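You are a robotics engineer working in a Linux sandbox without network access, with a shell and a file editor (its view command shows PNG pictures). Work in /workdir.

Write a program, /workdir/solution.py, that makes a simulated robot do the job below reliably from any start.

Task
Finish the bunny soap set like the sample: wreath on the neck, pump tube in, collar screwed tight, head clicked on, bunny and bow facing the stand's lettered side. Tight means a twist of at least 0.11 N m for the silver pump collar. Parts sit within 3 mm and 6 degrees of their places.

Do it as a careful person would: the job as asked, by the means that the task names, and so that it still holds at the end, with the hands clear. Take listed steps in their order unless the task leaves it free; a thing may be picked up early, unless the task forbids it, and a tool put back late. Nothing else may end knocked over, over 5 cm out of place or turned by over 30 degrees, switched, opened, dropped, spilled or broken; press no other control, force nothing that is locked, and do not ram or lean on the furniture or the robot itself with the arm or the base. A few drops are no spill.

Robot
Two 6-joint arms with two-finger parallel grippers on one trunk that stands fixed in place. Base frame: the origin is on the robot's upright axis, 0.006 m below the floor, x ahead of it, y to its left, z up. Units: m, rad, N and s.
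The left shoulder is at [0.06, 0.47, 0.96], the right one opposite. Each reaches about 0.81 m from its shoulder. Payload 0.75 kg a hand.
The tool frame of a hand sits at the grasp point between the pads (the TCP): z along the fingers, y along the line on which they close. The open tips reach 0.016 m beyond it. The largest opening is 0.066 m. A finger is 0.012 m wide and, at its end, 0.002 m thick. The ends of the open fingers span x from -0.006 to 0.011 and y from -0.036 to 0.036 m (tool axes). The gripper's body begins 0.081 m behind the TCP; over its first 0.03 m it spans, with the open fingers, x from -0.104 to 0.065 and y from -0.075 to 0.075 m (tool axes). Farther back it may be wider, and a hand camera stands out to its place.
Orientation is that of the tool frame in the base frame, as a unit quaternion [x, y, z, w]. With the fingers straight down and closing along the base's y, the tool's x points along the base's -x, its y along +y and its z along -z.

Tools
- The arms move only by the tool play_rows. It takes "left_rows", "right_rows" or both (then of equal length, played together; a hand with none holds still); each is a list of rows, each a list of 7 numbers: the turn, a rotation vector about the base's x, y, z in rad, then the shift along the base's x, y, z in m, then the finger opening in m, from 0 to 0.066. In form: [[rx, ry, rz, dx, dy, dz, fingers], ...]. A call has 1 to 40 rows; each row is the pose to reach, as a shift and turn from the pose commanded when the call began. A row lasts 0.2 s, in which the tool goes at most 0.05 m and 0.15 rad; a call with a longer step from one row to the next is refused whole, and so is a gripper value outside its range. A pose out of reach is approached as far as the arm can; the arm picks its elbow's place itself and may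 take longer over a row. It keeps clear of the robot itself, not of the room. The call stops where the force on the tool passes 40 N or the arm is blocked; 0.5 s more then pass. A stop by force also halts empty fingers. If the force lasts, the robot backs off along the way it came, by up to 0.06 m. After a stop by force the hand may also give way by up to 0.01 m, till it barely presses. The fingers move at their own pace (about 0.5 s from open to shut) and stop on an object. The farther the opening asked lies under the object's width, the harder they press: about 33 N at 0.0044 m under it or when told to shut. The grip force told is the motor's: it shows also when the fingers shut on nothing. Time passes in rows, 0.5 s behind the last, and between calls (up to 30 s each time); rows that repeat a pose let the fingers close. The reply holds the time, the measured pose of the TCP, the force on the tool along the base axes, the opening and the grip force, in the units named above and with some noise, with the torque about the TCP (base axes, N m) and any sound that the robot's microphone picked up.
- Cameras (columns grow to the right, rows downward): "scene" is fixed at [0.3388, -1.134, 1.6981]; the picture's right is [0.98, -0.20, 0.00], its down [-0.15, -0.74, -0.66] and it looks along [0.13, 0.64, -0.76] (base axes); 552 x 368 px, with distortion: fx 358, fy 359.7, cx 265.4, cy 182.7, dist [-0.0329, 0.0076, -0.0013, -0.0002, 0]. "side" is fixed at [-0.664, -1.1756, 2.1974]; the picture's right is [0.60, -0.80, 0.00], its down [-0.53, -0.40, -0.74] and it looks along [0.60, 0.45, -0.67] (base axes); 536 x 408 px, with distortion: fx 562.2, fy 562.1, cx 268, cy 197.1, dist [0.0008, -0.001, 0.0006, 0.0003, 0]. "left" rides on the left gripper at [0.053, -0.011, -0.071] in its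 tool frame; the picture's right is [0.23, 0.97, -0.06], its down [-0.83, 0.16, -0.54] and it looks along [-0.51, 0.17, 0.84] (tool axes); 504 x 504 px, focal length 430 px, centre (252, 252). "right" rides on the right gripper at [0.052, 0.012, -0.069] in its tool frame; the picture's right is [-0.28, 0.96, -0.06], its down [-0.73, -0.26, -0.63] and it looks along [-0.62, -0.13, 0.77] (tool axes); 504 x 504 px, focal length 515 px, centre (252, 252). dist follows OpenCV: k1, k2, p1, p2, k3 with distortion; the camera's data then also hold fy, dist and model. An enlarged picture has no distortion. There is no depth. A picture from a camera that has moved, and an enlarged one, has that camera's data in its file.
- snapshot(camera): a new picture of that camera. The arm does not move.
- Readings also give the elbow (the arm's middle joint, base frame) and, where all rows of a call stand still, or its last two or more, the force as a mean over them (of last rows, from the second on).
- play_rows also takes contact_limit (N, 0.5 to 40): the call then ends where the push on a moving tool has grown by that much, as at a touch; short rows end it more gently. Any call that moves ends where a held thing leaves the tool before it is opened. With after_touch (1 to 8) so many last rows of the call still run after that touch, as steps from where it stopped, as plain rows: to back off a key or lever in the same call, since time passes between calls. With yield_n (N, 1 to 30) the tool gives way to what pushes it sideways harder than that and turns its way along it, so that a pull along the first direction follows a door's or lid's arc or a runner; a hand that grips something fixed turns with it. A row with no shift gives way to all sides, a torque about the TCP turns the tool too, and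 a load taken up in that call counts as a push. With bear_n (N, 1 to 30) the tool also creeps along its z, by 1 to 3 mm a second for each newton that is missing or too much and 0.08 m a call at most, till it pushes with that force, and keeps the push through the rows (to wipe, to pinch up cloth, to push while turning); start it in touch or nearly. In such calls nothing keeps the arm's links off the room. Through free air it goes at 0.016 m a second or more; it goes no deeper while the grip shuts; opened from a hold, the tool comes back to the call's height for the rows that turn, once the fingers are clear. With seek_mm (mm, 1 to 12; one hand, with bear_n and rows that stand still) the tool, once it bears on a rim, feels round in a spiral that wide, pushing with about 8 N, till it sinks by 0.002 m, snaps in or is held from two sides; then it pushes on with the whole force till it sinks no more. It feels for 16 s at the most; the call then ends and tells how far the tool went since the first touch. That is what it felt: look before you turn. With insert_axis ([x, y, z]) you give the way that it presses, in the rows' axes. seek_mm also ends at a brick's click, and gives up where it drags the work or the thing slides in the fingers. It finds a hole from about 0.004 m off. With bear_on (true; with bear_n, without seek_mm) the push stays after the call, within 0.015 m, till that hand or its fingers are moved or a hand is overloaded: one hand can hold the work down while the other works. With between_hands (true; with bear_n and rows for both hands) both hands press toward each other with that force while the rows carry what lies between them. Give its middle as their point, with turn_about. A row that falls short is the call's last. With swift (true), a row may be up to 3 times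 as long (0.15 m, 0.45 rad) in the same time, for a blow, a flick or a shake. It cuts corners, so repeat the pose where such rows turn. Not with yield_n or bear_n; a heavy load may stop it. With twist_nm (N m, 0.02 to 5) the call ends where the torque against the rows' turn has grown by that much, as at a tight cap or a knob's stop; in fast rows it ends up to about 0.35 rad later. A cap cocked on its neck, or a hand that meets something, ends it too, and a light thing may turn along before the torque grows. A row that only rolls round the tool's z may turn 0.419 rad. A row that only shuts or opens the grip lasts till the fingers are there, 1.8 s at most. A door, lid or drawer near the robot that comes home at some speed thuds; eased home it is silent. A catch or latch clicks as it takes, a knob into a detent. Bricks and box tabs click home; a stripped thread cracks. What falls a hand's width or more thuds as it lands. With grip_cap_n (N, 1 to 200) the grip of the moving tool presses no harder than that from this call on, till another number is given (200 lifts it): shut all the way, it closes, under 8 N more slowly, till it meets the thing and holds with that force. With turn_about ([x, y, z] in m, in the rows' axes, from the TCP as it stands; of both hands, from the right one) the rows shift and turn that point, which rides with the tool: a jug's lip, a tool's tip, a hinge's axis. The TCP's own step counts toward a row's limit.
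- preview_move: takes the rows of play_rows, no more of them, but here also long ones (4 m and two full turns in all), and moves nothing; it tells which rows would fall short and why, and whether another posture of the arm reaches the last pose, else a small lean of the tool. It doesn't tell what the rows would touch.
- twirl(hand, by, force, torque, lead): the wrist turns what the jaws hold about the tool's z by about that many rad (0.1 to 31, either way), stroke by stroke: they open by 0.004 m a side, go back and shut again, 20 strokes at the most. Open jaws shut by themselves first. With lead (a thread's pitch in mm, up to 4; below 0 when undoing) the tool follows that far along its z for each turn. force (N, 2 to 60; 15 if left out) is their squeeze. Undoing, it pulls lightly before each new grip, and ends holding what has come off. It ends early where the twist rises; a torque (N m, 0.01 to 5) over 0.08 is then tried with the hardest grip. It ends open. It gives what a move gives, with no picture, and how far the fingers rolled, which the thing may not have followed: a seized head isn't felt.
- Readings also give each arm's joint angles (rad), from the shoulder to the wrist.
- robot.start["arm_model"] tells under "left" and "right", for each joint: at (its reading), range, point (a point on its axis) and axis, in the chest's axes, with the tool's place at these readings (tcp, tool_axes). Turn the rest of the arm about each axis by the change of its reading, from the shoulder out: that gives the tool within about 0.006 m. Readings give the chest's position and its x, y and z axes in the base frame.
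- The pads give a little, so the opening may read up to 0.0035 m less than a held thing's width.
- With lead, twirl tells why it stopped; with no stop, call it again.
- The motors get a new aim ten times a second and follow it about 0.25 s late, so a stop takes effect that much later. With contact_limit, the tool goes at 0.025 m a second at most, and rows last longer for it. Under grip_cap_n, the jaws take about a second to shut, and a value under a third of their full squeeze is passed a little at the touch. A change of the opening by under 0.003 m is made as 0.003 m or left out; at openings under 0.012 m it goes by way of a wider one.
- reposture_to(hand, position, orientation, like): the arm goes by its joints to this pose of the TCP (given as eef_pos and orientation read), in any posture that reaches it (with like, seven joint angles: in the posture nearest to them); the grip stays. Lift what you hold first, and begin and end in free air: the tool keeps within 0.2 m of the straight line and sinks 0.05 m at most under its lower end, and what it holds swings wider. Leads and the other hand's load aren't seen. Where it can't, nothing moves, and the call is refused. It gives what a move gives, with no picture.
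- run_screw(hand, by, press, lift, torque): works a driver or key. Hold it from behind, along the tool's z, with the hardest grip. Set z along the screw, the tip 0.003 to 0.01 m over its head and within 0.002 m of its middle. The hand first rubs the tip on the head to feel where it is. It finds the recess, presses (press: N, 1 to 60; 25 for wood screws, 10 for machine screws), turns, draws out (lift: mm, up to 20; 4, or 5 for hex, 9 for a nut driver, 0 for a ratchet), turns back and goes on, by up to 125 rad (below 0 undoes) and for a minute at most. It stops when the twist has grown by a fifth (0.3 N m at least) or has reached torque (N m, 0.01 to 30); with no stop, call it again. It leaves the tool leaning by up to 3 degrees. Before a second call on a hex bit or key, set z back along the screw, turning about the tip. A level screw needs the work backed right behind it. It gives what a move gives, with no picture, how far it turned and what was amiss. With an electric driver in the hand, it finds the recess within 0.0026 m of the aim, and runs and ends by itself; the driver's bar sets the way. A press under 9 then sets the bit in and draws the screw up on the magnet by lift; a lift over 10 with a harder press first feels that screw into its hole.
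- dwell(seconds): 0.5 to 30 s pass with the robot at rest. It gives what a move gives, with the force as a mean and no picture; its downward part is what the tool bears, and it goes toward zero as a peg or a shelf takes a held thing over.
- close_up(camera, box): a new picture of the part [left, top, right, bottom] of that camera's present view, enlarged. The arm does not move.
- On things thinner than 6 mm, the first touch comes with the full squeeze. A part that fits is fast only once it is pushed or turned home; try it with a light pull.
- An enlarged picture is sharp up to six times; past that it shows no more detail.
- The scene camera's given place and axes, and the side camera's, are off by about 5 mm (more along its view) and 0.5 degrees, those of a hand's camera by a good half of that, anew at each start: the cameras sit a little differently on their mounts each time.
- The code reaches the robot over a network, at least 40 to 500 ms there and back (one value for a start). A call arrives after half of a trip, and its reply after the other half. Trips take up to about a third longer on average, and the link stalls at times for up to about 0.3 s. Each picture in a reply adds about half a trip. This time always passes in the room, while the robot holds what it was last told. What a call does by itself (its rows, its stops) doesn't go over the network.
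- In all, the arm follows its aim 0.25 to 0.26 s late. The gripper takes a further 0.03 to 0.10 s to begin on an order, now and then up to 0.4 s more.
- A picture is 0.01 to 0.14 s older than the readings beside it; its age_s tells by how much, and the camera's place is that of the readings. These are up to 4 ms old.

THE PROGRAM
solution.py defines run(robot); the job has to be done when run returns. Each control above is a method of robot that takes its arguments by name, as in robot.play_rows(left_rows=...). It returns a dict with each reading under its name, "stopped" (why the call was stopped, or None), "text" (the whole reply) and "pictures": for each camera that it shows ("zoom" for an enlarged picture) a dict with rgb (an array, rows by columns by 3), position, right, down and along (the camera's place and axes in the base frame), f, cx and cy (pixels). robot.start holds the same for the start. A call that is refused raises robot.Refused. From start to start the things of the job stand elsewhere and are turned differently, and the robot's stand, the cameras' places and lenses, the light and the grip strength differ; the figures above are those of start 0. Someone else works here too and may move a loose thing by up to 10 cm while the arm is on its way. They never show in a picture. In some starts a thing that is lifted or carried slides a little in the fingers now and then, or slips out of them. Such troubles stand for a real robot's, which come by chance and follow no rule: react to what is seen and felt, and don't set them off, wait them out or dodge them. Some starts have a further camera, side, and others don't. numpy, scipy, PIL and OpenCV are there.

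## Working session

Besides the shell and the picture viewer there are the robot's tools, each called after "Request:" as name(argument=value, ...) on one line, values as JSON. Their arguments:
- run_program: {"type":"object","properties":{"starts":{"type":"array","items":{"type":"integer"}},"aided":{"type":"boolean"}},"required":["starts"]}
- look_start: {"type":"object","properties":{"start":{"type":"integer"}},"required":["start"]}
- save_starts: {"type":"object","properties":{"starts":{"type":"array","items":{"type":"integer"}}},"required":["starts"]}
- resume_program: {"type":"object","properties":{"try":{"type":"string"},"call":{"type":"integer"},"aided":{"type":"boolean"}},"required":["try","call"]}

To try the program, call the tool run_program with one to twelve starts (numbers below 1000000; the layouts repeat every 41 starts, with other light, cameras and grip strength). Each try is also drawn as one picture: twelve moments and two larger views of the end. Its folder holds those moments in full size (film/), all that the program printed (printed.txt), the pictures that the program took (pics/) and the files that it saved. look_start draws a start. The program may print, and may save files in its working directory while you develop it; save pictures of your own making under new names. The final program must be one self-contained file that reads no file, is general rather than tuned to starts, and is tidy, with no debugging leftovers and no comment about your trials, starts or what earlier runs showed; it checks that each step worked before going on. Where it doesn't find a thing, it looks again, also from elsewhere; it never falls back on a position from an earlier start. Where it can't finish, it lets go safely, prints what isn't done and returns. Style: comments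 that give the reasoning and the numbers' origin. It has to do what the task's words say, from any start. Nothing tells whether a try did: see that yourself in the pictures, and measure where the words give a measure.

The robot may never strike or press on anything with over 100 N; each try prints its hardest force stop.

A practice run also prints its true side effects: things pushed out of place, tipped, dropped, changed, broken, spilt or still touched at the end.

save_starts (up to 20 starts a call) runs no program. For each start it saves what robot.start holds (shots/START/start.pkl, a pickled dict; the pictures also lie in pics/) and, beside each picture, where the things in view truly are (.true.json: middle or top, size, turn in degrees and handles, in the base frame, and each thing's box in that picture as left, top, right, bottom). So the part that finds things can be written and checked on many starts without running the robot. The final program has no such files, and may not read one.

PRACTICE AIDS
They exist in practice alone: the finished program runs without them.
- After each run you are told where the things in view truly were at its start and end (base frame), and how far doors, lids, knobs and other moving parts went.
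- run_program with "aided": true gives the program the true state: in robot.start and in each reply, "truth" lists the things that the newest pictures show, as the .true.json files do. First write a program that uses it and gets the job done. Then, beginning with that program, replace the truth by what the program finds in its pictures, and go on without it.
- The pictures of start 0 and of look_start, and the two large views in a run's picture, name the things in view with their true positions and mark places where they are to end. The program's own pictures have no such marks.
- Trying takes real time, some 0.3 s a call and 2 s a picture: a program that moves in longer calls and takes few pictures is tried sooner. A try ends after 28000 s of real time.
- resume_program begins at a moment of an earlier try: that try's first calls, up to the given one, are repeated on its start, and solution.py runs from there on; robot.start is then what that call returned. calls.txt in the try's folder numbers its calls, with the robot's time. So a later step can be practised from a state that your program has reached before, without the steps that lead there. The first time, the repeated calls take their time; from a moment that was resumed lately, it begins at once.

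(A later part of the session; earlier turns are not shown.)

```bash
cd /workdir && cat src/i_job.py
```

```text
# ----------------------------------------------------------------------------------------------
# The job
# ----------------------------------------------------------------------------------------------

TURNS = {'wreath': ALL_ROUND, 'tube': ALL_ROUND, 'collar': ALL_ROUND, 'soap': (0, 12)}
JOLT = spread(6, 10, 3, 3)  # of a part that slides in the fingers or tumbles from them
SWAY = spread(4, 0, 2, 2)  # of one whose turn is seen better in another picture
NUDGE = spread(2, 10, .8, .8)  # of one within the play of its seat
THREAD = 3.  # nominal mm a turn
TIGHT = .26  # N m: the 0.11 asked for, and as much again and more for the friction in the reading


class Job:
    def __init__(self, robot):
        self.robot, self.belief = robot, Belief(robot.start)
        self.eyes = Eyes(robot, self.belief)
        self.arms = {side: Arm(robot, self.belief, side) for side in SIGN}
        self.planner = Planner(self.belief, self.eyes, self.arms)
        self.scout = Scout(self.belief, self.eyes, self.arms, self.planner)
        self.held = None  # the Move with which a hand holds its load
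        self.worker = None  # the side that screws and clicks
        self.front_known = False  # the bottle's outline doesn't tell where the bunny is
        self.rests = {'collar': 119.3, 'head': 157.}  # their heights on thread and stem, till they are fast

    # -- Taking a part from here to there --

    def seat(self, name):
        belief, (onto, (x, y, z)) = self.belief, SEATS[name]

        def at():
            place = np.array([x, y, self.rests.get(name, z)]) * belief.mm
            if name in ('bow', 'head'):  # these go over the tube, which has some play in the neck
                place[:2] = moved(belief.between(onto, 'tube'), UP * (place[2] - NECK_TOP * belief.mm))[:2]
            return belief.where(onto) @ pose(place)

        return Target(onto, at, TURNS.get(name, (0,)))

    def check(self, side, name, shift=.7):
        """Makes sure that a thing still stands where it did, give or take `shift` mm. Returns what
        was seen of it and of all that is on it."""
        family = self.belief.family(name)
        self.belief.loosen(name, spread(0, 1, shift, 0))
        for rider in family[1:]:
            self.belief.loosen(rider, spread(.2, 1, .25, .1))
        # In a posture unlike those before, the camera may be farther off than the belief allows for.
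        jolt = [(name, spread(0, 0, 3, 0)), (side + ' flex', spread(.4, .4, 4, 5))]
        seen = self.eyes.look(side, *family, jolts=[jolt])
        if not seen:
            raise Lost(name)
        return seen

    def check_load(self, arm):
        """Sees how a part lies in the fingers; if not as it did, it may have slid."""
        name = arm.load
        self.belief.loosen(name, spread(1, 1, .3, .3))
        self.eyes.look(arm.side, *self.belief.family(name)[::-1], jolts=[[(name, JOLT)]])
        if not self.holds(arm):
            raise Trouble(f'the {name} has slipped')

    def holds(self, arm):
        """The opening reads up to 3.5 mm under the width."""
        return -6 * MM < arm.posture.opening - self.planner.width(arm.load, self.held.heading) < 3 * MM

    def hover(self, arm, at, height, look, point=TIPS, within=.7 * MM):
        """Brings the tool exactly over at(), coming from above and looking on the way."""
        for extra in (7 * MM, 0):
            if arm.pose[2, 3] - at()[2, 3] > height + 2 * extra or not extra:
                arm.glide(raised(at(), height + extra))
        look()
        arm.trim(raised(at(), arm.pose[2, 3] - at()[2, 3]), point, within)

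    def grasp(self, arm, name, move):
        belief, gate, force = self.belief, self.planner.gate(name), self.planner.grip(name).force

        def at():
            return belief.where(name) @ self.planner.grasp(name, move.heading, move.pitch)

        def look():
            if self.eyes.share(self.eyes.frame(arm.side, arm.opening), name) > .15:
                self.check(arm.side, name)

        self.planner.failed.append((name, move))
        arm.fingers(self.planner.opening(name, move.heading))
        self.scout.go(arm, raised(at(), gate + .02))
        look()
        self.hover(arm, at, gate, look, within=(.5 if name == 'wreath' else .8) * MM)
        if arm.sink(at()) > 4 * MM:
            raise Trouble(f'the fingers did not get round the {name}')
        for cap in sorted({6, force}):  # a weak grip closes slowly, and doesn't jolt loose parts
            arm.fingers(0, grip_cap_n=cap)
        belief.hand_over(name, arm.side, spread(1.5, 3, 1, .7))
        self.held = move
        if not self.holds(arm):
            raise Trouble(f'the fingers missed the {name}')
        self.planner.failed.pop()

    def pick(self, arm, name, move):
        self.grasp(arm, name, move)
        arm.glide(raised(arm.pose, self.planner.lift(name)))
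        self.check_load(arm)

    def place(self, arm, name, target, turn):
        belief, onto = self.belief, target.onto
        watcher = arm.side

        def at():
            return target.at() @ about_z(HEADINGS[turn]) @ belief.between(name, arm.side)

        def fetch_watcher():
            return self.scout.view(target.at()[:3, 3] + UP * (.02 if onto == 'stand' else -.005),
                                   belief.family(onto) + belief.family(name), 55 * DEG, distance=.2)

        def look():
            nonlocal watcher
            self.check_load(arm)
            if onto and watcher == arm.side:
                try:
                    return self.check(watcher, onto)
                except Lost:  # the load may hide it
                    watcher = fetch_watcher()
            if onto:
                self.check(watcher, onto)
                self.eyes.look(watcher, name, jolts=[[(name, SWAY)]])
                self.eyes.look(arm.side, *belief.family(onto))

        self.scout.go(arm, raised(at(), self.planner.lift(name)))
        if onto and name == 'bottle':  # its belly hides its foot from the hand that carries it
            watcher = fetch_watcher()
        look()
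        for height, within in GATES[name] if onto else [(7, 3)]:
            for _ in range(4):
                self.hover(arm, at, height * belief.mm, look, belief.between(arm.side, name)[:3, 3], within * MM)
                if arm.sink(raised(at(), max(height - 13, 0) * belief.mm)) < 3 * MM:
                    break
                arm.glide(raised(arm.pose, .02))
            else:
                raise Trouble(f'the {name} does not go in')
        if arm.sink(at()) > 3 * MM:
            raise Trouble(f'the {name} sticks short of its place')
        return self.release(arm, onto)

    def release(self, arm, onto):
        """Lets go, and looks where the part has settled. True if it shows."""
        belief, name = self.belief, arm.load
        if onto:
            belief.loosen(onto, spread(0, 1, 1.5, 0))  # it gives way as a part goes in
            belief.hand_over(name, onto, spread(1.5, 2, 1, 1.5))
        else:
            belief.stand_on_table(name)
        opening, self.held = self.planner.opening(name, self.held.heading), None
        arm.fingers(opening)
        arm.glide(raised(arm.pose, self.planner.gate(name) + .012))
        jolt = [(name, SWAY if name == 'bottle' else JOLT)]
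        seen = self.eyes.look(arm.side, *belief.family(onto or name), jolts=[jolt])
        return any(part in seen for part in belief.family(name))

    def bring(self, name, target):
        """Takes a part to a target, by way of the table if need be. True if it is seen there."""
        for _ in range(3):
            move, stop = self.planner.choose(name, target, self.held)
            arm = self.arms[move.side]
            if not self.held:
                self.pick(arm, name, move)
            seen = self.place(arm, name, stop, move.turn)
            if stop is target:
                return seen
        raise Trouble(f'the {name} does not get to its place')

    def error(self, name, fast=False):
        """How far a part is from where it should be by now, or once it is fast: mm, and degrees."""
        onto, (x, y, z) = SEATS[name]
        T = self.belief.between(onto, name)
        turn = wrap(yaw_of(T), 2 * np.pi / len(TURNS.get(name, (0,)))) * (TURNS.get(name) is not ALL_ROUND)
        height = np.clip(T[2, 3] / self.belief.mm, z, z if fast else self.rests.get(name, z))
        return norm(T[:3, 3] - np.array([x, y, height]) * self.belief.mm) / MM, np.hypot(tilt_of(T), turn) / DEG

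    def sits(self, name):
        """Within the task's 3 mm and 6 degrees, less what a turn may be misjudged by: up to 2 degrees
        for the bunny. A part that only rests where it is to be made fast has more leeway."""
        if self.belief.parent[name] != SEATS[name][0]:
            return False
        shift, turn = self.error(name)
        if name in self.rests:
            return shift < 3.5 and turn < 8
        return shift < 3 and turn < (4 if name == 'bottle' else 5.5)

    def inspect(self, name, test=None, slant=55 * DEG):
        """Looks at a part that has been put on, from one side after another, till it is clearly seen
        to sit, or to pass another test. Returns whether it does."""
        belief, onto, test, best = self.belief, self.belief.parent[name], test or self.sits, 0
        for azimuth in (None, -np.pi / 2, np.pi / 2):
            side = self.scout.view(belief.where(name)[:3, 3] + UP * .01, belief.family(onto), slant, azimuth)
            if not best:
                belief.loosen(name, spread(2, 1 if name == 'bottle' else 3, 1.5, 2))
            seen = self.check(side, onto)
            if name in ('bow', 'head'):  # they can turn on the tube, the loose bow all the way round
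                swung = name == 'bow' and max(best, seen.get(name, 0)) < Eyes.CLEAR
                jolts = [[(name, NUDGE, turn)] for turn in (HEADINGS if swung else [0])]
                seen.update(self.eyes.look(side, name, jolts=jolts))
            best = max(best, *(seen.get(part, 0) for part in belief.family(name)))
            if best > Eyes.CLEAR and test(name):
                break
        if not best:
            raise Lost(name)
        return test(name)

    def askew(self, name):
        """The turn that the bow or the head lacks to the bottle and, once that is on it, the stand."""
        belief = self.belief
        turns = [yaw_of(belief.between(name, other)) for other in ('bottle', belief.parent['bottle']) if other]
        return np.mean(np.unwrap(turns))

    def faces_front(self, name, within):
        """Judged from above: from the side, a turn looks much like a tilt."""
        return self.inspect(name, lambda part: abs(self.askew(part)) < within * DEG, 15 * DEG)

    def put_on(self, name):
        """Bow and head get a second go if they end over half their tolerance askew. Turning them
        on the spot would drag the light bottle round; even putting them on may, a little."""
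        for again in (False, True):
            if again or not self.sits(name):
                if name not in TURNS and not self.held:
                    self.find_front()
                clearing = None if self.held else self.planner.clearing(name, self.seat(name))
                if clearing:
                    self.bring(*clearing)
                if not self.bring(name, self.seat(name)) or not self.sits(name):
                    self.inspect(name)
            if name not in ('bow', 'head'):
                break
            self.find_bunny()
            if self.faces_front(name, 3):
                break
        if not self.sits(name):
            raise Trouble('the {} sits {:.1f} mm and {:.0f} degrees off'.format(name, *self.error(name)))

    # -- The other steps --

    def make_room(self):
        """The hand nearer to the tube works from above; the bottle goes where the other can hold it."""
        tube = self.belief.where('tube')[:3, 3]
        self.worker = min(SIGN, key=lambda side: norm(tube - SHOULDER[side]))
        place = self.planner.bench(self.worker)[0]
        if place is not None:
            self.bring('bottle', self.planner.on_table(place, turns=ALL_ROUND))

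    def made_fast(self, name):
        del self.rests[name]
        self.planner.handle = name

    def above(self, name, height, roll=0.):
        """The worker's tool on a part's axis, the fingers' ends at that height, the wrist rolled."""
        place = moved(self.belief.where(name), UP * height * self.belief.mm)
        return pose(place + UP * TIPS[2]) @ leaning(self.arms[self.worker].heading(place) - roll, 0)

    def hold_bottle(self, helper):
        belief, heading = self.belief, self.planner.bench(self.worker)[1]

        def at(back):
            return self.planner.side_hold(belief.where('bottle')[:3, 3], heading) @ pose(-UP * back)

        self.arms[self.worker].park()
        helper.fingers(WIDEST)
        helper.bend_wrist(-1)
        helper.travel(at(.07))
        for back in (.05, .03):
            self.check(helper.side, 'bottle')
            helper.glide(at(back))
        self.check(helper.side, 'bottle')
        for back in (.018, .008, 0, 0):
            helper.glide(at(back))
        helper.fingers(0, grip_cap_n=20)
        belief.loosen('bottle', spread(0, 2, 1.5, 0))
        if helper.posture.opening < 46 * belief.mm:  # the belly is 55 wide there
            raise Trouble('the helping hand missed the bottle')

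    def stroke(self, arm):
        """Turns the gripped collar as far as the wrist goes. True once it is tight."""
        def room():
            return HIGHEST[5] - SIGN[arm.side] * arm.q[5]

        arm.press(4)  # for the thread to catch
        arm.roll(.04, .02)
        idle = min(arm.posture.torque[2], .1)
        while room() > .4:
            # Slow rows, because the stop comes a quarter of a second late and the seat is hard.
            if arm.roll(min(room() - .3, 2.7), .07, THREAD * self.belief.mm, twist_nm=.1)['stopped']:
                twists = []
                for _ in range(14):
                    arm.roll(.015)
                    twists.append(arm.posture.torque[2] - idle)
                    if np.mean(twists[-2:]) > TIGHT:
                        arm.roll(-.035)  # lets the wrist's spring unwind
                        return True
        return False

    def screw(self):
        belief, arm, helper = self.belief, self.arms[self.worker], self.arms[OTHER[self.worker]]
        self.hold_bottle(helper)

        def at():
            return self.above('collar', GRIPS['collar'].tips, -2.75)

        arm.fingers(self.planner.opening('collar') + 2 * LEEWAY)
        arm.travel(raised(at(), .055))
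        self.check(arm.side, 'bottle')
        for _ in range(5):
            self.hover(arm, at, .012, lambda: self.check(arm.side, 'bottle'), UP * TIPS[2], .5 * MM)
            arm.sink(at())
            free = arm.bias
            arm.fingers(0, grip_cap_n=HARD)
            tight = self.stroke(arm)
            arm.send([arm.q], arm.bias if tight else free)
            arm.fingers(self.planner.opening('collar') + 2 * LEEWAY)
            arm.glide(raised(arm.pose, .055 if tight else .022))
            belief.loosen('collar', spread(1, 0, .5, 3))
            belief.loosen('tube', spread(1, 0, .7, .3))
            belief.loosen('wreath', spread(0, 5, .3, 0))
            self.check(arm.side, 'bottle', 1.5)
            if tight:
                break
            arm.roll(SIGN[arm.side] * (arm.solve(at()) - arm.q)[5])
        self.let_go(helper)
        self.check(arm.side, 'bottle', 1.5)
        if not tight or self.error('collar', fast=True)[0] > 2.5:
            raise Trouble('the collar does not run down its thread')
        self.made_fast('collar')

    def find_bunny(self, azimuths=None):
        """Looks at the belly toward one azimuth after another, or else face to face, until the
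        bunny shows. Once the bow is on, it and all else turn with the bottle."""
        belief = self.belief
        for azimuth in azimuths or [yaw_of(belief.where('bottle')) / DEG + 90]:
            side = self.scout.view((belief.where('bottle') @ belief.up(85))[:3, 3], belief.family('bottle'),
                                   70 * DEG, azimuth * DEG)
            self.check(side, 'bottle')
            angle = self.eyes.bunny(self.eyes.close_up(side, 'bottle'))
            if angle is not None:
                belief.turn_axes('bottle', angle, [] if belief.parent['bow'] == 'bottle' else belief.riders('bottle'))
                return True
        return False

    def find_front(self):
        belief = self.belief
        if self.front_known:
            return
        if not self.find_bunny([0, -75, 75, -150, 150]):
            if not self.held and belief.parent['bow'] is None:
                T = belief.where('bottle')
                self.bring('bottle', self.planner.on_table(T[:3, 3], yaw_of(T), range(9, 16)))  # about face
            raise Trouble('the bunny does not show')
        self.find_bunny()
        self.front_known = True

    def click(self):
        """Presses the head home with the shut fingers' ends: held by its sides, it would slide."""
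        belief, arm = self.belief, self.arms[self.worker]

        def at():
            return self.above('head', 17.7) @ pose(-TIPS * [1, 0, 0])

        self.scout.go(arm, raised(at(), .025))
        self.check(arm.side, 'bottle')
        arm.fingers(.006)
        self.hover(arm, at, .006, lambda: self.check(arm.side, 'bottle'))
        arm.sink(at())
        free, top = arm.bias, at()
        for _ in range(16):
            if arm.press(2.5, top).get('heard') or arm.posture.force[2] > 33:
                break
        sunk = top[2, 3] - arm.pose[2, 3]
        arm.send([arm.q] * 2, free)
        arm.glide(raised(arm.pose, .025))
        belief.put('head', 'bottle', lambda: raised(belief.between('bottle', 'head'), -sunk))
        if not self.inspect('head', lambda name: self.error(name, fast=True)[0] < 2.5):
            raise Trouble('the head has not clicked on')
        self.made_fast('head')
        self.find_bunny()  # the bottle will be steered by its head, so their angle has to be known
        self.faces_front('head', 6)

    def straighten_bow(self):
        """Under the head it can't be taken off any more; it is turned just clear of the collar."""
        belief = self.belief
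        move = self.planner.carry('bow', 0, self.planner.costs('bow', belief.where('bow')), (0,))
        if move.cost == np.inf:
            raise NoWay('no way to get at the bow')
        arm = self.arms[move.side]
        self.grasp(arm, 'bow', move)
        arm.glide(raised(arm.pose, 2 * MM))
        for _ in range(2):
            self.check_load(arm)
            arm.glide(belief.where('bow') @ about_z(self.askew('bow')) @ belief.between('bow', arm.side))
        self.release(arm, 'bottle')

    def look_over(self):
        """While the bottle was carried, loose parts may have shifted and it may have turned."""
        for _ in range(3):
            self.find_bunny()
            for name in ('bottle', 'soap'):
                self.inspect(name)
                self.put_on(name)
            if self.faces_front('bow', 4):
                break
            self.straighten_bow()
        self.faces_front('head', 5)
        wrong = [name for name in SEATS if not (self.sits(name) or self.inspect(name))]
        if wrong:
            raise Trouble('out of place: ' + ', '.join(wrong))

    # -- When something goes wrong --

    def let_go(self, arm):
        """The helping hand opens and draws back the way it came."""
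        arm.fingers(WIDEST)
        arm.glide(arm.pose @ pose(-UP * .07))

    def withdraw(self, arm):
        """Out from between the things: straight up, as far as the arm goes."""
        if arm.bent < 0:
            return self.let_go(arm)
        if not arm.load and arm.opening == 0:
            arm.fingers(arm.posture.opening + 3 * LEEWAY)
        for height in np.arange(self.belief.table + .3 - arm.pose[2, 3], .01, -.02):
            if arm.reaches(raised(arm.pose, height), .1) is not None:
                return arm.glide(raised(arm.pose, height), step=.015)

    def recover(self, trouble):
        """Gets the hands clear, and marks what has to be looked for."""
        belief, lost = self.belief, {trouble.name} if isinstance(trouble, Lost) else set()
        if 'tube' in lost and belief.parent['tube'] is None:
            lost.add('holder')
        for arm in self.arms.values():
            if arm.load and not self.holds(arm):
                lost.add(arm.load)
                self.scout.dropped.add(arm.load)
                belief.stand_on_table(arm.load)
                self.held = None
        for way in (self.withdraw, Arm.park):
            for arm in sorted(self.arms.values(), key=lambda arm: -arm.pose[2, 3]):
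                self.try_to(f'{arm.side} hand clear', lambda: way(arm))
        for name in lost:
            self.scout.lose(name)
        self.front_known &= 'bottle' not in lost

    def set_down(self):
        """Puts what a hand still holds on the freest place of the table that it can reach."""
        name = self.arms[self.held.side].load
        places, room = self.planner.spots(name)
        for place in places[np.argsort(-room)[::15]]:
            if self.held:
                self.try_to(f'{name} set down', lambda: self.bring(name, self.planner.on_table(place, turns=ALL_ROUND)))

    def try_to(self, title, action):
        """Returns the trouble, if there was any."""
        try:
            action()
        except (Trouble, self.robot.Refused) as trouble:
            print(f'{title}: {trouble}')
            return trouble.with_traceback(None)  # which would keep its pictures alive

    def attempt(self, title, step):
        for _ in range(5):
            trouble = self.try_to(title, self.scout.find) or self.try_to(title, step)
            if not trouble:
                return True
            self.recover(trouble)
        return False

    def steps(self):
        return [
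            ('wreath on the neck', lambda: self.put_on('wreath')),
            ('bottle within both hands\' reach', self.make_room),
            ('pump tube in', lambda: self.put_on('tube')),
            ('collar on', lambda: self.put_on('collar')),
            ('collar screwed tight', self.screw),
            ('bow on', lambda: self.put_on('bow')),
            ('head on', lambda: self.put_on('head')),
            ('head clicked', self.click),
            ('soap on the stand', lambda: self.put_on('soap')),
            ('bottle on the stand', lambda: self.put_on('bottle')),
            ('all parts in their places', self.look_over),
        ]

    def run(self):
        steps = self.steps()
        while steps and self.attempt(*steps[0]):
            steps.pop(0)
        if self.held:
            self.set_down()
        self.recover(None)
        print('Not done: ' + ', '.join(title for title, _ in steps) if steps else 'The soap set is finished.')


def run(robot):
    Job(robot).run()
```

```bash
cd /workdir && cat src/g_plan.py src/h_scout.py
```

```text
# ----------------------------------------------------------------------------------------------
# Choosing grasps, places and viewpoints
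# ----------------------------------------------------------------------------------------------

HEADINGS = np.arange(24) * 15 * DEG
PITCHES = np.arange(-4, 6) * 12 * DEG  # the hand leans toward its camera (+) or away from it
ALL_ROUND = range(24)

# Height of the fingers' ends and of what they pass on the way down (nominal mm), squeeze (N), and the
# width between the pads for each of the HEADINGS at which loops and spout are out of the way.
Grip = namedtuple('Grip', 'tips top force widths')
GRIPS = {
    'wreath': Grip(1, 12, 8, dict.fromkeys(ALL_ROUND, 58.4)),
    'tube': Grip(5, 37, 12, dict.fromkeys(ALL_ROUND, 14.8)),
    'collar': Grip(5, 16, 15, dict.fromkeys(ALL_ROUND, 33.3)),
    'bow': Grip(2, 14, 8, {6: 23, 18: 23, 0: 29.3, 12: 29.3}),
    'head': Grip(5, 18, 15, dict.fromkeys((23, 0, 1, 11, 12, 13), 22)),
    'soap': Grip(10, 20, 6, {0: 35.4, 12: 35.4, 6: 50, 18: 50}),
    'bottle': Grip(116.5, NECK_TOP, 30, dict.fromkeys(ALL_ROUND, 25.2)),
}
HARD = 200  # the grip_cap_n that lifts the cap
STOPOVER = 3  # the cost of setting a part down on its way
LEEWAY = 3.5 * MM  # between an open finger and the part

# Heights over its place (nominal mm) at which a part is about to meet a rim, 5 mm before it does,
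# and how well it has to be centred there (mm).
GATES = {'wreath': [(27, .4)], 'tube': [(122, 1.5), (36, .5)], 'collar': [(49, 1.5), (13, .4)],
         'bow': [(38, 1.5), (16, .4)], 'head': [(11, .3)], 'soap': [(12, .4)], 'bottle': [(11, .4)]}

# Where a part is to go: on what, at which pose (a function, as the belief keeps improving), and
# by which of the HEADINGS it may be turned from that.
Target = namedtuple('Target', 'onto at turns')
Move = namedtuple('Move', 'cost side heading pitch turn')


def leaning(heading, pitch):
    return about_z(heading) @ about_y(-pitch) @ DOWN


class Planner:
    """Rates the ways to do a step. A cost of 1 is about as bad as a hand that leans by 30 degrees."""

    def __init__(self, belief, eyes, arms):
        self.belief, self.eyes, self.arms = belief, eyes, arms
        self.failed = []  # (part, Move) that did not work out
        self.handle = 'bottle'  # the topmost part that is fast on the bottle

    def grip(self, name):
        if name != 'bottle' or self.handle == 'bottle':
            return GRIPS[name]
        grip, height = GRIPS[self.handle], SEATS[self.handle][1][2]
        return grip._replace(tips=grip.tips + height, top=max(grip.top + height, 163), force=HARD)

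    def width(self, name, heading):
        return self.grip(name).widths[heading] * self.belief.mm

    def opening(self, name, heading=0):
        return min(self.width(name, heading) + 2 * LEEWAY, WIDEST)

    def lift(self, name):
        return max(GATES[name][0][0] * self.belief.mm + .01, self.gate(name) + .02)

    def gate(self, name):
        """How far over their grasp the fingers are 5 mm clear of the part."""
        return (self.grip(name).top - self.grip(name).tips) * self.belief.mm + 5 * MM

    def grasp(self, name, heading, pitch):
        """The tool's pose in the part's axes: the middle of the pads' ends on the part's axis."""
        G = leaning(HEADINGS[heading], PITCHES[pitch]) @ pose(-np.array([3.2, 0, 14]) * MM)
        lowest = moved(G, np.array(finger(1, 0, 16)) * MM)[:, 2].min()
        middle = -3.1 if name == 'bow' and heading in (0, 12) else 0  # between ring and knot
        return pose(np.array([0, middle, self.grip(name).tips]) * self.belief.mm - UP * lowest) @ G

    def side_hold(self, place, heading):
        """Round the belly. Any lower, and the camera would sweep the table; any higher or steeper,
        and the bracket would be in the way of the hand that screws."""
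        return pose(place) @ self.belief.up(76) @ leaning(heading, 80 * DEG) @ pose(-np.array([3.2, 0, 12]) * MM)

    def strain(self, obstacles, poses, points, bent=1):
        """The cost of working between these poses: of little room, and of joints near their ends."""
        qs = [self.arms[obstacles.side].reaches(T, bent=bent) for T in poses]
        if any(q is None for q in qs) or np.ptp(qs, axis=0).max() > 1.5:
            return np.inf
        gaps = np.min([obstacles.gaps(T, q, points) for T, q in zip(poses, qs)], 0)
        angles = np.array(qs) * [1, 1, 1, 1, bent, 1]
        near_end = np.maximum(1 - np.minimum(angles - LOWEST, HIGHEST - angles).min(0) / .25, 0)
        near_end[2] += max(1.05 - angles[:, 2].min(), 0) * 2  # a nearly straight elbow moves in jerks
        return np.sum(8 * np.exp(-gaps / (4 * MM))) + np.sum(near_end ** 2) if gaps.min() > -MM else np.inf

    def costs(self, name, T, turns=(0,)):
        """Of each turn, arm, heading and pitch, with the part at the pose T and turned so."""
        costs, known = np.full((len(turns), 2, len(HEADINGS), len(PITCHES)), np.inf), {}
        for k, side in enumerate(SIGN):
            obstacles = Obstacles(self.belief, side, self.belief.family(name), alone=True)
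            for (n, turn), (heading, width) in itertools.product(enumerate(turns), self.grip(name).widths.items()):
                alike = side, (turn + heading) % len(HEADINGS), width
                if alike not in known:
                    points = hand_points(self.opening(name, heading))
                    tools = [T @ about_z(HEADINGS[turn]) @ self.grasp(name, heading, pitch)
                             for pitch in range(len(PITCHES))]
                    known[alike] = [self.strain(obstacles, [A, raised(A, self.lift(name))], points) for A in tools]
                costs[n, k, heading] = known[alike]
        return costs

    def blindness(self, name):
        """The cost, by arm and pitch, of what lies under the fingers being out of the picture."""
        under = UP * (self.gate(name) + (.003 if name == 'bottle' else .012))
        points = TIPS + np.array([under @ about_y(-pitch)[:3, :3] for pitch in PITCHES])
        pixels = [self.eyes.frame(side, 0).pixels(moved(inv(self.belief.mount(side)), points)) for side in SIGN]
        return np.maximum(20 - np.min(pixels, -1), 0) / 30

    def carry(self, name, here, there, turns):
        """The best Move from the costs where the part is to the costs of the turns where it goes."""
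        widths = np.array([self.grip(name).widths.get(heading, np.inf) for heading in ALL_ROUND])
        own = (PITCHES / (30 * DEG)) ** 2 + 2 * (widths > widths.min())[:, None]
        if name == 'bow':  # leaning toward the front, the fingers would crush the loops
            own[np.outer(np.sin(HEADINGS), PITCHES) > .01] = np.inf
        total = here + own + self.blindness(name)[:, None] + there
        for move in [move for part, move in self.failed if part == name]:
            total[:, list(SIGN).index(move.side), move.heading, move.pitch] += 3
        turn, side, heading, pitch = np.unravel_index(total.argmin(), total.shape)
        return Move(total.min(), list(SIGN)[side], heading, pitch, turns[turn])

    def on_table(self, place, yaw=0., turns=(0,)):
        return Target(None, lambda: pose((*place[:2], self.belief.table), (0, 0, yaw)), turns)

    def spots(self, name):
        """Free places on the table for a part, and the room that it has at each."""
        belief = self.belief
        grid = np.mgrid[.2:.6:.01, -.4:.4:.01].reshape(2, -1).T
        places = np.c_[grid, np.full(len(grid), belief.table)]
        places = places[outside(ConvexHull(belief.ground), places) < -.01]
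        obstacles = Obstacles(belief, 'left', belief.family(name))
        room = np.min([obstacles.distances(places + UP * height).min(0) for height in (.003, .04)], 0)
        room -= BULK[name][name == 'bottle'][3] * belief.mm
        return places[room > .005], room[room > .005]

    def choose(self, name, target, held=None):
        """The next Move toward a target, and where it ends: at the target, or on the table for the
        other hand or another grasp to take over. `held` is the Move with which a hand holds it."""
        belief = self.belief
        if held:
            here = np.full((2, len(HEADINGS), len(PITCHES)), np.inf)
            here[list(SIGN).index(held.side), held.heading, held.pitch] = 0
        else:
            here = self.costs(name, belief.where(name))[0]
        there = self.costs(name, target.at(), target.turns)
        move = self.carry(name, here, there, target.turns)
        best = move.cost, move, target
        if move.cost > here.min() + there.min() + STOPOVER and name != 'tube':  # the tube doesn't stand by itself
            best = min([best, *self.stopovers(name, here, there, target.turns)], key=lambda option: option[0])
        if best[0] == np.inf:
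            raise NoWay(f'no way to take the {name} to its place')
        return best[1:]

    def stopovers(self, name, here, there, turns):
        """The likeliest places for setting a part down on its way, as (cost, first Move, Target)."""
        belief = self.belief
        places, room = self.spots(name)
        sides = [list(SIGN)[costs.min((1, 2)).argmin()] for costs in (here, there.min(0))]
        far = [np.maximum(norm((places - SHOULDER[side])[:, :2], axis=1) - .53, 0) for side in sides]
        promise = sum(far) / .04 + 4 * np.exp(-room / .012) + norm(places - belief.where(name)[:3, 3], axis=1)
        obstacles = Obstacles(belief, 'left', belief.family(name))
        for _ in range(8):
            if not np.isfinite(promise).any():
                return
            place = places[promise.argmin()]
            promise[norm(places - place, axis=1) < .025] = np.inf
            spot = self.costs(name, pose(place), ALL_ROUND)
            for turn in ALL_ROUND:
                target = self.on_table(place, turns=(turn,))
                gap = obstacles.distances(moved(pose(place, UP * HEADINGS[turn]), bulk_points(name) * belief.mm)).min()
                first = self.carry(name, here, spot[[turn]], target.turns)
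                second = self.carry(name, spot[turn], there, turns)
                if gap > 4 * MM:
                    yield STOPOVER + first.cost + second.cost + 8 * np.exp(-gap / (4 * MM)), first, target

    def cost(self, name, target):
        try:
            return self.choose(name, target)[0].cost
        except NoWay:
            return np.inf

    def clearing(self, name, target):
        """If the hands can hardly get at a part: the neighbour that should make way, and a Target for
        it. The bottle can't be carried between bow and head: the loops cover the collar."""
        belief, place = self.belief, self.belief.where(name)[:3, 3]

        def cost_with(other, T):
            state = belief.save()
            belief.put(other, None, lambda: T)
            cost = self.cost(name, target)
            belief.restore(state)
            return cost + STOPOVER

        if self.costs(name, belief.where(name)).min() < STOPOVER:
            return None
        now = self.cost(name, target)
        loose = [other for other in GRIPS if belief.parent[other] is None and other not in (name, 'tube')
                 and (other, name) != ('bottle', 'head')]
        for other in sorted(loose, key=lambda other: norm(belief.where(other)[:3, 3] - place))[:3]:
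            if cost_with(other, pose(UP * 2)) < now:
                places, room = self.spots(other)
                promise = np.minimum(room, .03) + .2 * np.minimum(norm(places - place, axis=1), .15)
                for spot in places[np.argsort(-promise)[:80:10]]:
                    aside = self.on_table(spot, yaw_of(belief.where(other)))
                    if cost_with(other, aside.at()) + self.cost(other, aside) < now:
                        return other, aside
        return None

    def bench(self, side):
        """Where the bottle should stand for this hand to work on it from straight above while the
        other holds it, and from which heading that one comes. The place is None if it can stay."""
        belief = self.belief
        ignore = belief.family('bottle') + ['tube', 'collar']  # these will be on the bottle by then
        above, beside = (Obstacles(belief, s, ignore, alone=True) for s in (side, OTHER[side]))
        points = hand_points(WIDEST)

        def rated(place):
            tools = [pose(place) @ leaning(self.arms[side].heading(place) + turn, 0) for turn in (-2.4, -.8, .8, 2.4)]
            cost = max(self.strain(above, [belief.up(z) @ T for z in (136, 205)], points) for T in tools)
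            headings = self.arms[OTHER[side]].heading(place) + np.arange(-5, 6) * .14
            if cost == np.inf:
                return cost, None
            holds = [self.side_hold(place, heading) for heading in headings]
            costs = [self.strain(beside, [T @ pose(-UP * back) for back in (0, .035, .07)], points, -1) for T in holds]
            costs += abs(headings - headings.mean())
            return cost + costs.min(), headings[costs.argmin()]

        best = (*rated(belief.where('bottle')[:3, 3]), None)
        if best[0] > 4 and belief.parent['tube'] != 'bottle':
            for place, room in zip(*self.spots('bottle')):
                extra = 4 + 8 * np.exp(-room / (5 * MM))
                if extra < best[0]:
                    cost, heading = rated(place)
                    best = min(best, (cost + extra, heading, place), key=lambda option: option[0])
        if best[0] == np.inf:
            raise NoWay('no place where both hands can get at the bottle')
        return best[2], best[1]

    def viewpoints(self, point, ignore, slant, azimuth=None, distance=.17):
        """(Arm, pose) from which a free hand's camera sees a point between its open fingers, the
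        best first: looking `slant` away from straight down and, if given, toward `azimuth`."""
        options = []
        for arm in [arm for arm in self.arms.values() if not arm.load]:
            eye = self.belief.mount(arm.side)[:3, 3]
            ray = unit(TIPS - eye)
            obstacles = Obstacles(self.belief, arm.side, alone=not self.arms[OTHER[arm.side]].load)
            for heading, pitch, farther in itertools.product(HEADINGS, PITCHES, (1, 1.4, 2)):
                T = pose(point) @ leaning(heading, pitch) @ pose(-eye - ray * distance * farther)
                q, along = arm.reaches(T, bent=1), T[:3, :3] @ ray
                if q is not None:
                    toward = np.arctan2(along[1], along[0]) if azimuth is None else azimuth
                    cost = 4 * norm(along - leaning(toward, slant)[:3, 2]) + farther + .15 * norm(q - arm.q)
                    options.append((cost, arm, obstacles, T, q, moved(T, eye)))
        things, points = Obstacles(self.belief, 'left', ignore), hand_points(WIDEST)
        for _, arm, obstacles, T, q, eye in sorted(options, key=lambda option: option[0]):
            sight = np.linspace(point, eye, 25)
            past_hand = obstacles.other.query(sight)[0]  # the other hand may be at work right by the point
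            if (things.distances(sight[4:]).min() > .012 and past_hand.min() > min(.035, .6 * past_hand[0])
                    and obstacles.gaps(T, q, points).min() > .025 and moved(T, TIPS)[2] > self.belief.table + .04):
                yield arm, T


# ----------------------------------------------------------------------------------------------
# Finding things
# ----------------------------------------------------------------------------------------------

# In the order of the search (what is found hides and excludes its look-alikes): the mm to a pixel
# at which a thing is sought; the yaws to try, so close that its rim stays within a pixel; and the
# agreement that it needs, between what the thing itself gives and what the craft supplies do.
Search = namedtuple('Search', 'step yaws sure')
SEARCH = {
    'sample': Search(2.8, np.arange(0, 360, 6), .55),
    'stand': Search(2.5, np.arange(0, 360, 5), .64),
    'bottle': Search(2, [0], .55),
    'holder': Search(2, np.arange(0, 90, 7.5), .58),
    'tube': Search(1.2, [0], .4),
    'wreath': Search(1.2, np.arange(0, 40, 5), .55),
    'soap': Search(1.7, np.arange(0, 180, 15), .65),
    'bow': Search(1.2, np.arange(0, 360, 10), .6),
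    'collar': Search(1.2, [0], .57),
    'head': Search(1.2, np.arange(0, 360, 7.5), .6),
}
PERCHES = {None: 0, 'holder': HOLDER_TOP, 'stand': STAND_TOP}  # heights of what a loose part may be on
WORK_AREA = np.mgrid[.22:.61:.06, -.42:.49:.06].reshape(2, -1).T  # tiles of table that the arms reach
# What to look at (x, y), how far from straight down and toward which azimuth. The first four views
# cover the work area; the others look behind the tall things.
STATIONS = [((.4, -.22), 25, 0), ((.4, -.04), 25, 10), ((.4, .1), 25, -10), ((.4, .28), 25, 0),
            ((.46, .18), 15, -90), ((.36, .05), 30, -80), ((.46, -.12), 15, 90), ((.42, .08), 35, 80),
            ((.32, -.2), 10, 0), ((.32, .28), 10, 0), ((.42, .3), 15, 90), ((.42, -.3), 15, -90)]


class Scout:
    """Moves the hand cameras about and finds things on the table."""

    def __init__(self, belief, eyes, arms, planner):
        self.belief, self.eyes, self.arms, self.planner = belief, eyes, arms, planner
        self.missing = set(SEARCH)
        self.hints = []  # places to look at first
        self.dropped = set()  # these may have landed on the stand
        self.seen = {side: set() for side in SIGN}  # by each hand's camera

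    def go(self, arm, T):
        """The other hand makes way first, unless it is at work."""
        other = self.arms[OTHER[arm.side]]
        if not other.load:
            other.park()
        arm.bend_wrist(1)
        arm.travel(T)

    def view(self, point, ignore, slant, azimuth=None, distance=.17):
        """Brings a camera to where it sees a point well. Returns its side."""
        for arm, T in itertools.islice(self.planner.viewpoints(point, ignore, slant, azimuth, distance), 0, 25, 5):
            try:
                self.go(arm, T)
            except NoWay:
                continue
            if arm.opening < WIDEST:
                arm.fingers(WIDEST)
            return arm.side
        raise NoWay('no camera gets a view')

    def find_fingers(self, arm):
        """Nearly shut, the fingers can't be mistaken; wide apart, they tell their distance best, but
        their cut-outs may pass for their rims. So they open by steps, each leaving less doubt (mm)."""
        state = self.belief.save()
        scores = []
        for opening, doubt in ((.012, 3), (.03, 1), (.048, .4), (WIDEST, 0)):
            arm.fingers(opening)
            scores.append(self.eyes.measure_fingers(self.eyes.take(arm.side)))
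            self.belief.loosen(arm.side + ' mount', spread(0, 0, doubt / 3, doubt))
        if np.count_nonzero(scores) < 3:
            self.belief.restore(state)
        else:
            self.seen[arm.side].add('fingers')

    def scan(self, picture, name):
        """Lays a thing's outline on every place of the table in view: (agreement, pose) of the best
        place for each tile and yaw."""
        belief, step = self.belief, SEARCH[name].step
        yaws = max((SEARCH[part].yaws for part in belief.family(name)), key=len)
        shape = self.eyes.shape(name, whole=True)
        to_camera = inv(belief.camera(picture.posture))
        perches = ['holder'] if name == 'tube' else [None, 'stand'] if name in self.dropped else [None]
        obstacles = {perch: Obstacles(belief, 'left', set(SEARCH) - {perch} if perch else belief.family(name))
                     for perch in perches}
        offsets = np.mgrid[-30:30:step, -30:30:step, :1].reshape(3, -1).T * MM
        found, outlines = [], {}
        for perch, (x, y) in itertools.product(perches, WORK_AREA):
            middle = np.array([x, y, belief.table + PERCHES[perch] * belief.mm])
            gaps = obstacles[perch].distances(middle + offsets + UP * .002).min(0)
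            places = middle + offsets[gaps < .03 if perch else gaps > .005]
            places = places[picture.shows(picture.pixels(moved(to_camera, places + UP * shape.top / 2 * belief.mm)))]
            if not len(places):
                continue
            reduced = picture.reduced(moved(to_camera, middle)[2] / picture.f / (step * MM))
            for yaw in yaws:
                sighting = Sighting(shape, to_camera @ pose(middle, UP * yaw * DEG), belief.mm)
                aspect = tuple(np.round(unit(inv(sighting.T)[:3, 3]) * 6))  # the same rim shows within 10 degrees
                if aspect not in outlines:
                    outline = sighting.outline(200 if name in ('sample', 'tube') else 90)
                    outlines[aspect] = [column[outline[0][:, 2] >= 0] for column in outline]
                points, _, weights = outlines[aspect]
                scores = reduced.agreements(moved(sighting.T, points * belief.mm), (places - middle) @ to_camera[:3, :3].T,
                                            sighting.project(reduced, outlines[aspect])[1], weights)
                found.append((scores.max(), pose(places[scores.argmax()], UP * yaw * DEG)))
        return found

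    def confirm(self, picture, name):
        """Measures a thing if it shows beyond doubt, and returns the agreement. A short piece of
        outline fits nearly anywhere, so it counts for less. With each part that rides on the thing,
        the whole lines up a little less well, and has fewer look-alikes."""
        state = self.belief.save()
        score = self.eyes.measure(picture, name, whole=True) * min(self.eyes.share(picture, name) / .8, 1)
        if score < SEARCH[name].sure - .03 * len(self.belief.riders(name)):
            self.belief.restore(state)
            return 0
        return score

    def note(self, picture, name):
        if self.confirm(picture, name):
            self.seen[picture.posture.side].add(name)

    def suppose(self, name, T, picture):
        """Puts a thing where a picture suggests: on that line of sight, wherever the camera truly is."""
        belief, middle = self.belief, SHAPES[name].middle * [1, 1, name != 'tube']
        ray = moved(inv(belief.camera(picture.posture)) @ T, middle * belief.mm)
        level = round((T[2, 3] - belief.table) / belief.mm)

        def at():
            camera = belief.camera(picture.posture)
            along, height = camera[:3, :3] @ ray, belief.table + (level + middle[2]) * belief.mm
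            return pose(camera[:3, 3] + along * (height - camera[2, 3]) / along[2], T[:3, :3]) @ pose(-middle * belief.mm)

        belief.put(name, None, at, spread(3, 5, 4, 3) if level else spread(0, 5, 4, 0))  # on a perch it may lean

    def trial(self, name, T, picture):
        state = self.belief.save()
        self.suppose(name, T, picture)
        score = self.confirm(picture, name)
        self.belief.restore(state)
        return score

    def seek(self, name, pictures, scans):
        """Tries the best places of a scan in earnest. True if the thing is at one of them."""
        belief = self.belief
        places = [(T, picture) for picture in scans
                  for _, T in sorted(self.scan(picture, name), key=lambda found: -found[0])[:5]]
        scores = [self.trial(name, *place) for place in places]
        if not any(scores):
            return False
        T, best = places[np.argmax(scores)]
        if name == 'stand':  # only its recesses tell one end from the other
            T = max(T, T @ about_z(np.pi), key=lambda S: self.trial(name, S, best))
        self.suppose(name, T, best)
        for picture in sorted(pictures, key=lambda picture: picture is not best):
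            self.note(picture, name)
        belief.ground = np.vstack([belief.ground, moved(belief.where(name), bulk_points(name) * belief.mm)[:, :2]])
        return True

    def lose(self, name):
        """Till it is found, the arms keep clear of where it was."""
        self.missing.add(name)
        self.hints.append(moved(self.belief.where(name), self.eyes.shape(name, whole=True).middle * self.belief.mm))

    def tour(self):
        """Brings a camera to one place after another, and yields its side."""
        for place, slant, azimuth in STATIONS:
            hinted = True
            while hinted:
                hinted = bool(self.hints)
                try:
                    if hinted:
                        yield self.view(self.hints.pop(), list(SEARCH), 20 * DEG, distance=.35)
                    else:
                        yield self.view(np.r_[place, self.belief.table], list(SEARCH), slant * DEG, azimuth * DEG, .42)
                except NoWay:
                    continue

    def find(self):
        """Looks about till all things are found, and each camera has seen its fingers and a thing
        that the other has seen: that ties the arms' errors together. At first nothing is decided on
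        fewer than the four views that cover the work area, so that each thing can outdo its look-alikes."""
        belief, tour, pictures, fresh = self.belief, self.tour(), [], []
        while self.missing or not self.seen['left'] & self.seen['right'] > {'fingers'}:
            side = next(tour, None)
            if side is None:
                raise Trouble('not found: ' + ', '.join(self.missing or ['how the cameras sit']))
            if 'fingers' not in self.seen[side]:
                self.find_fingers(self.arms[side])
            picture = self.eyes.mosaic(side)
            for name in [name for name in SEARCH if name not in self.missing]:
                self.note(picture, name)
            pictures = pictures[-4:] + [picture]
            fresh.append(picture)
            if len(pictures) < 4 and 'sample' in self.missing:
                continue
            for name in [name for name in SEARCH if name in self.missing]:
                if self.seek(name, pictures, fresh):
                    self.missing.remove(name)
                    if name == 'holder':
                        self.hints.append((belief.where(name) @ belief.up(HOLDER_TOP))[:3, 3])
            fresh = []
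        self.hints = []
```

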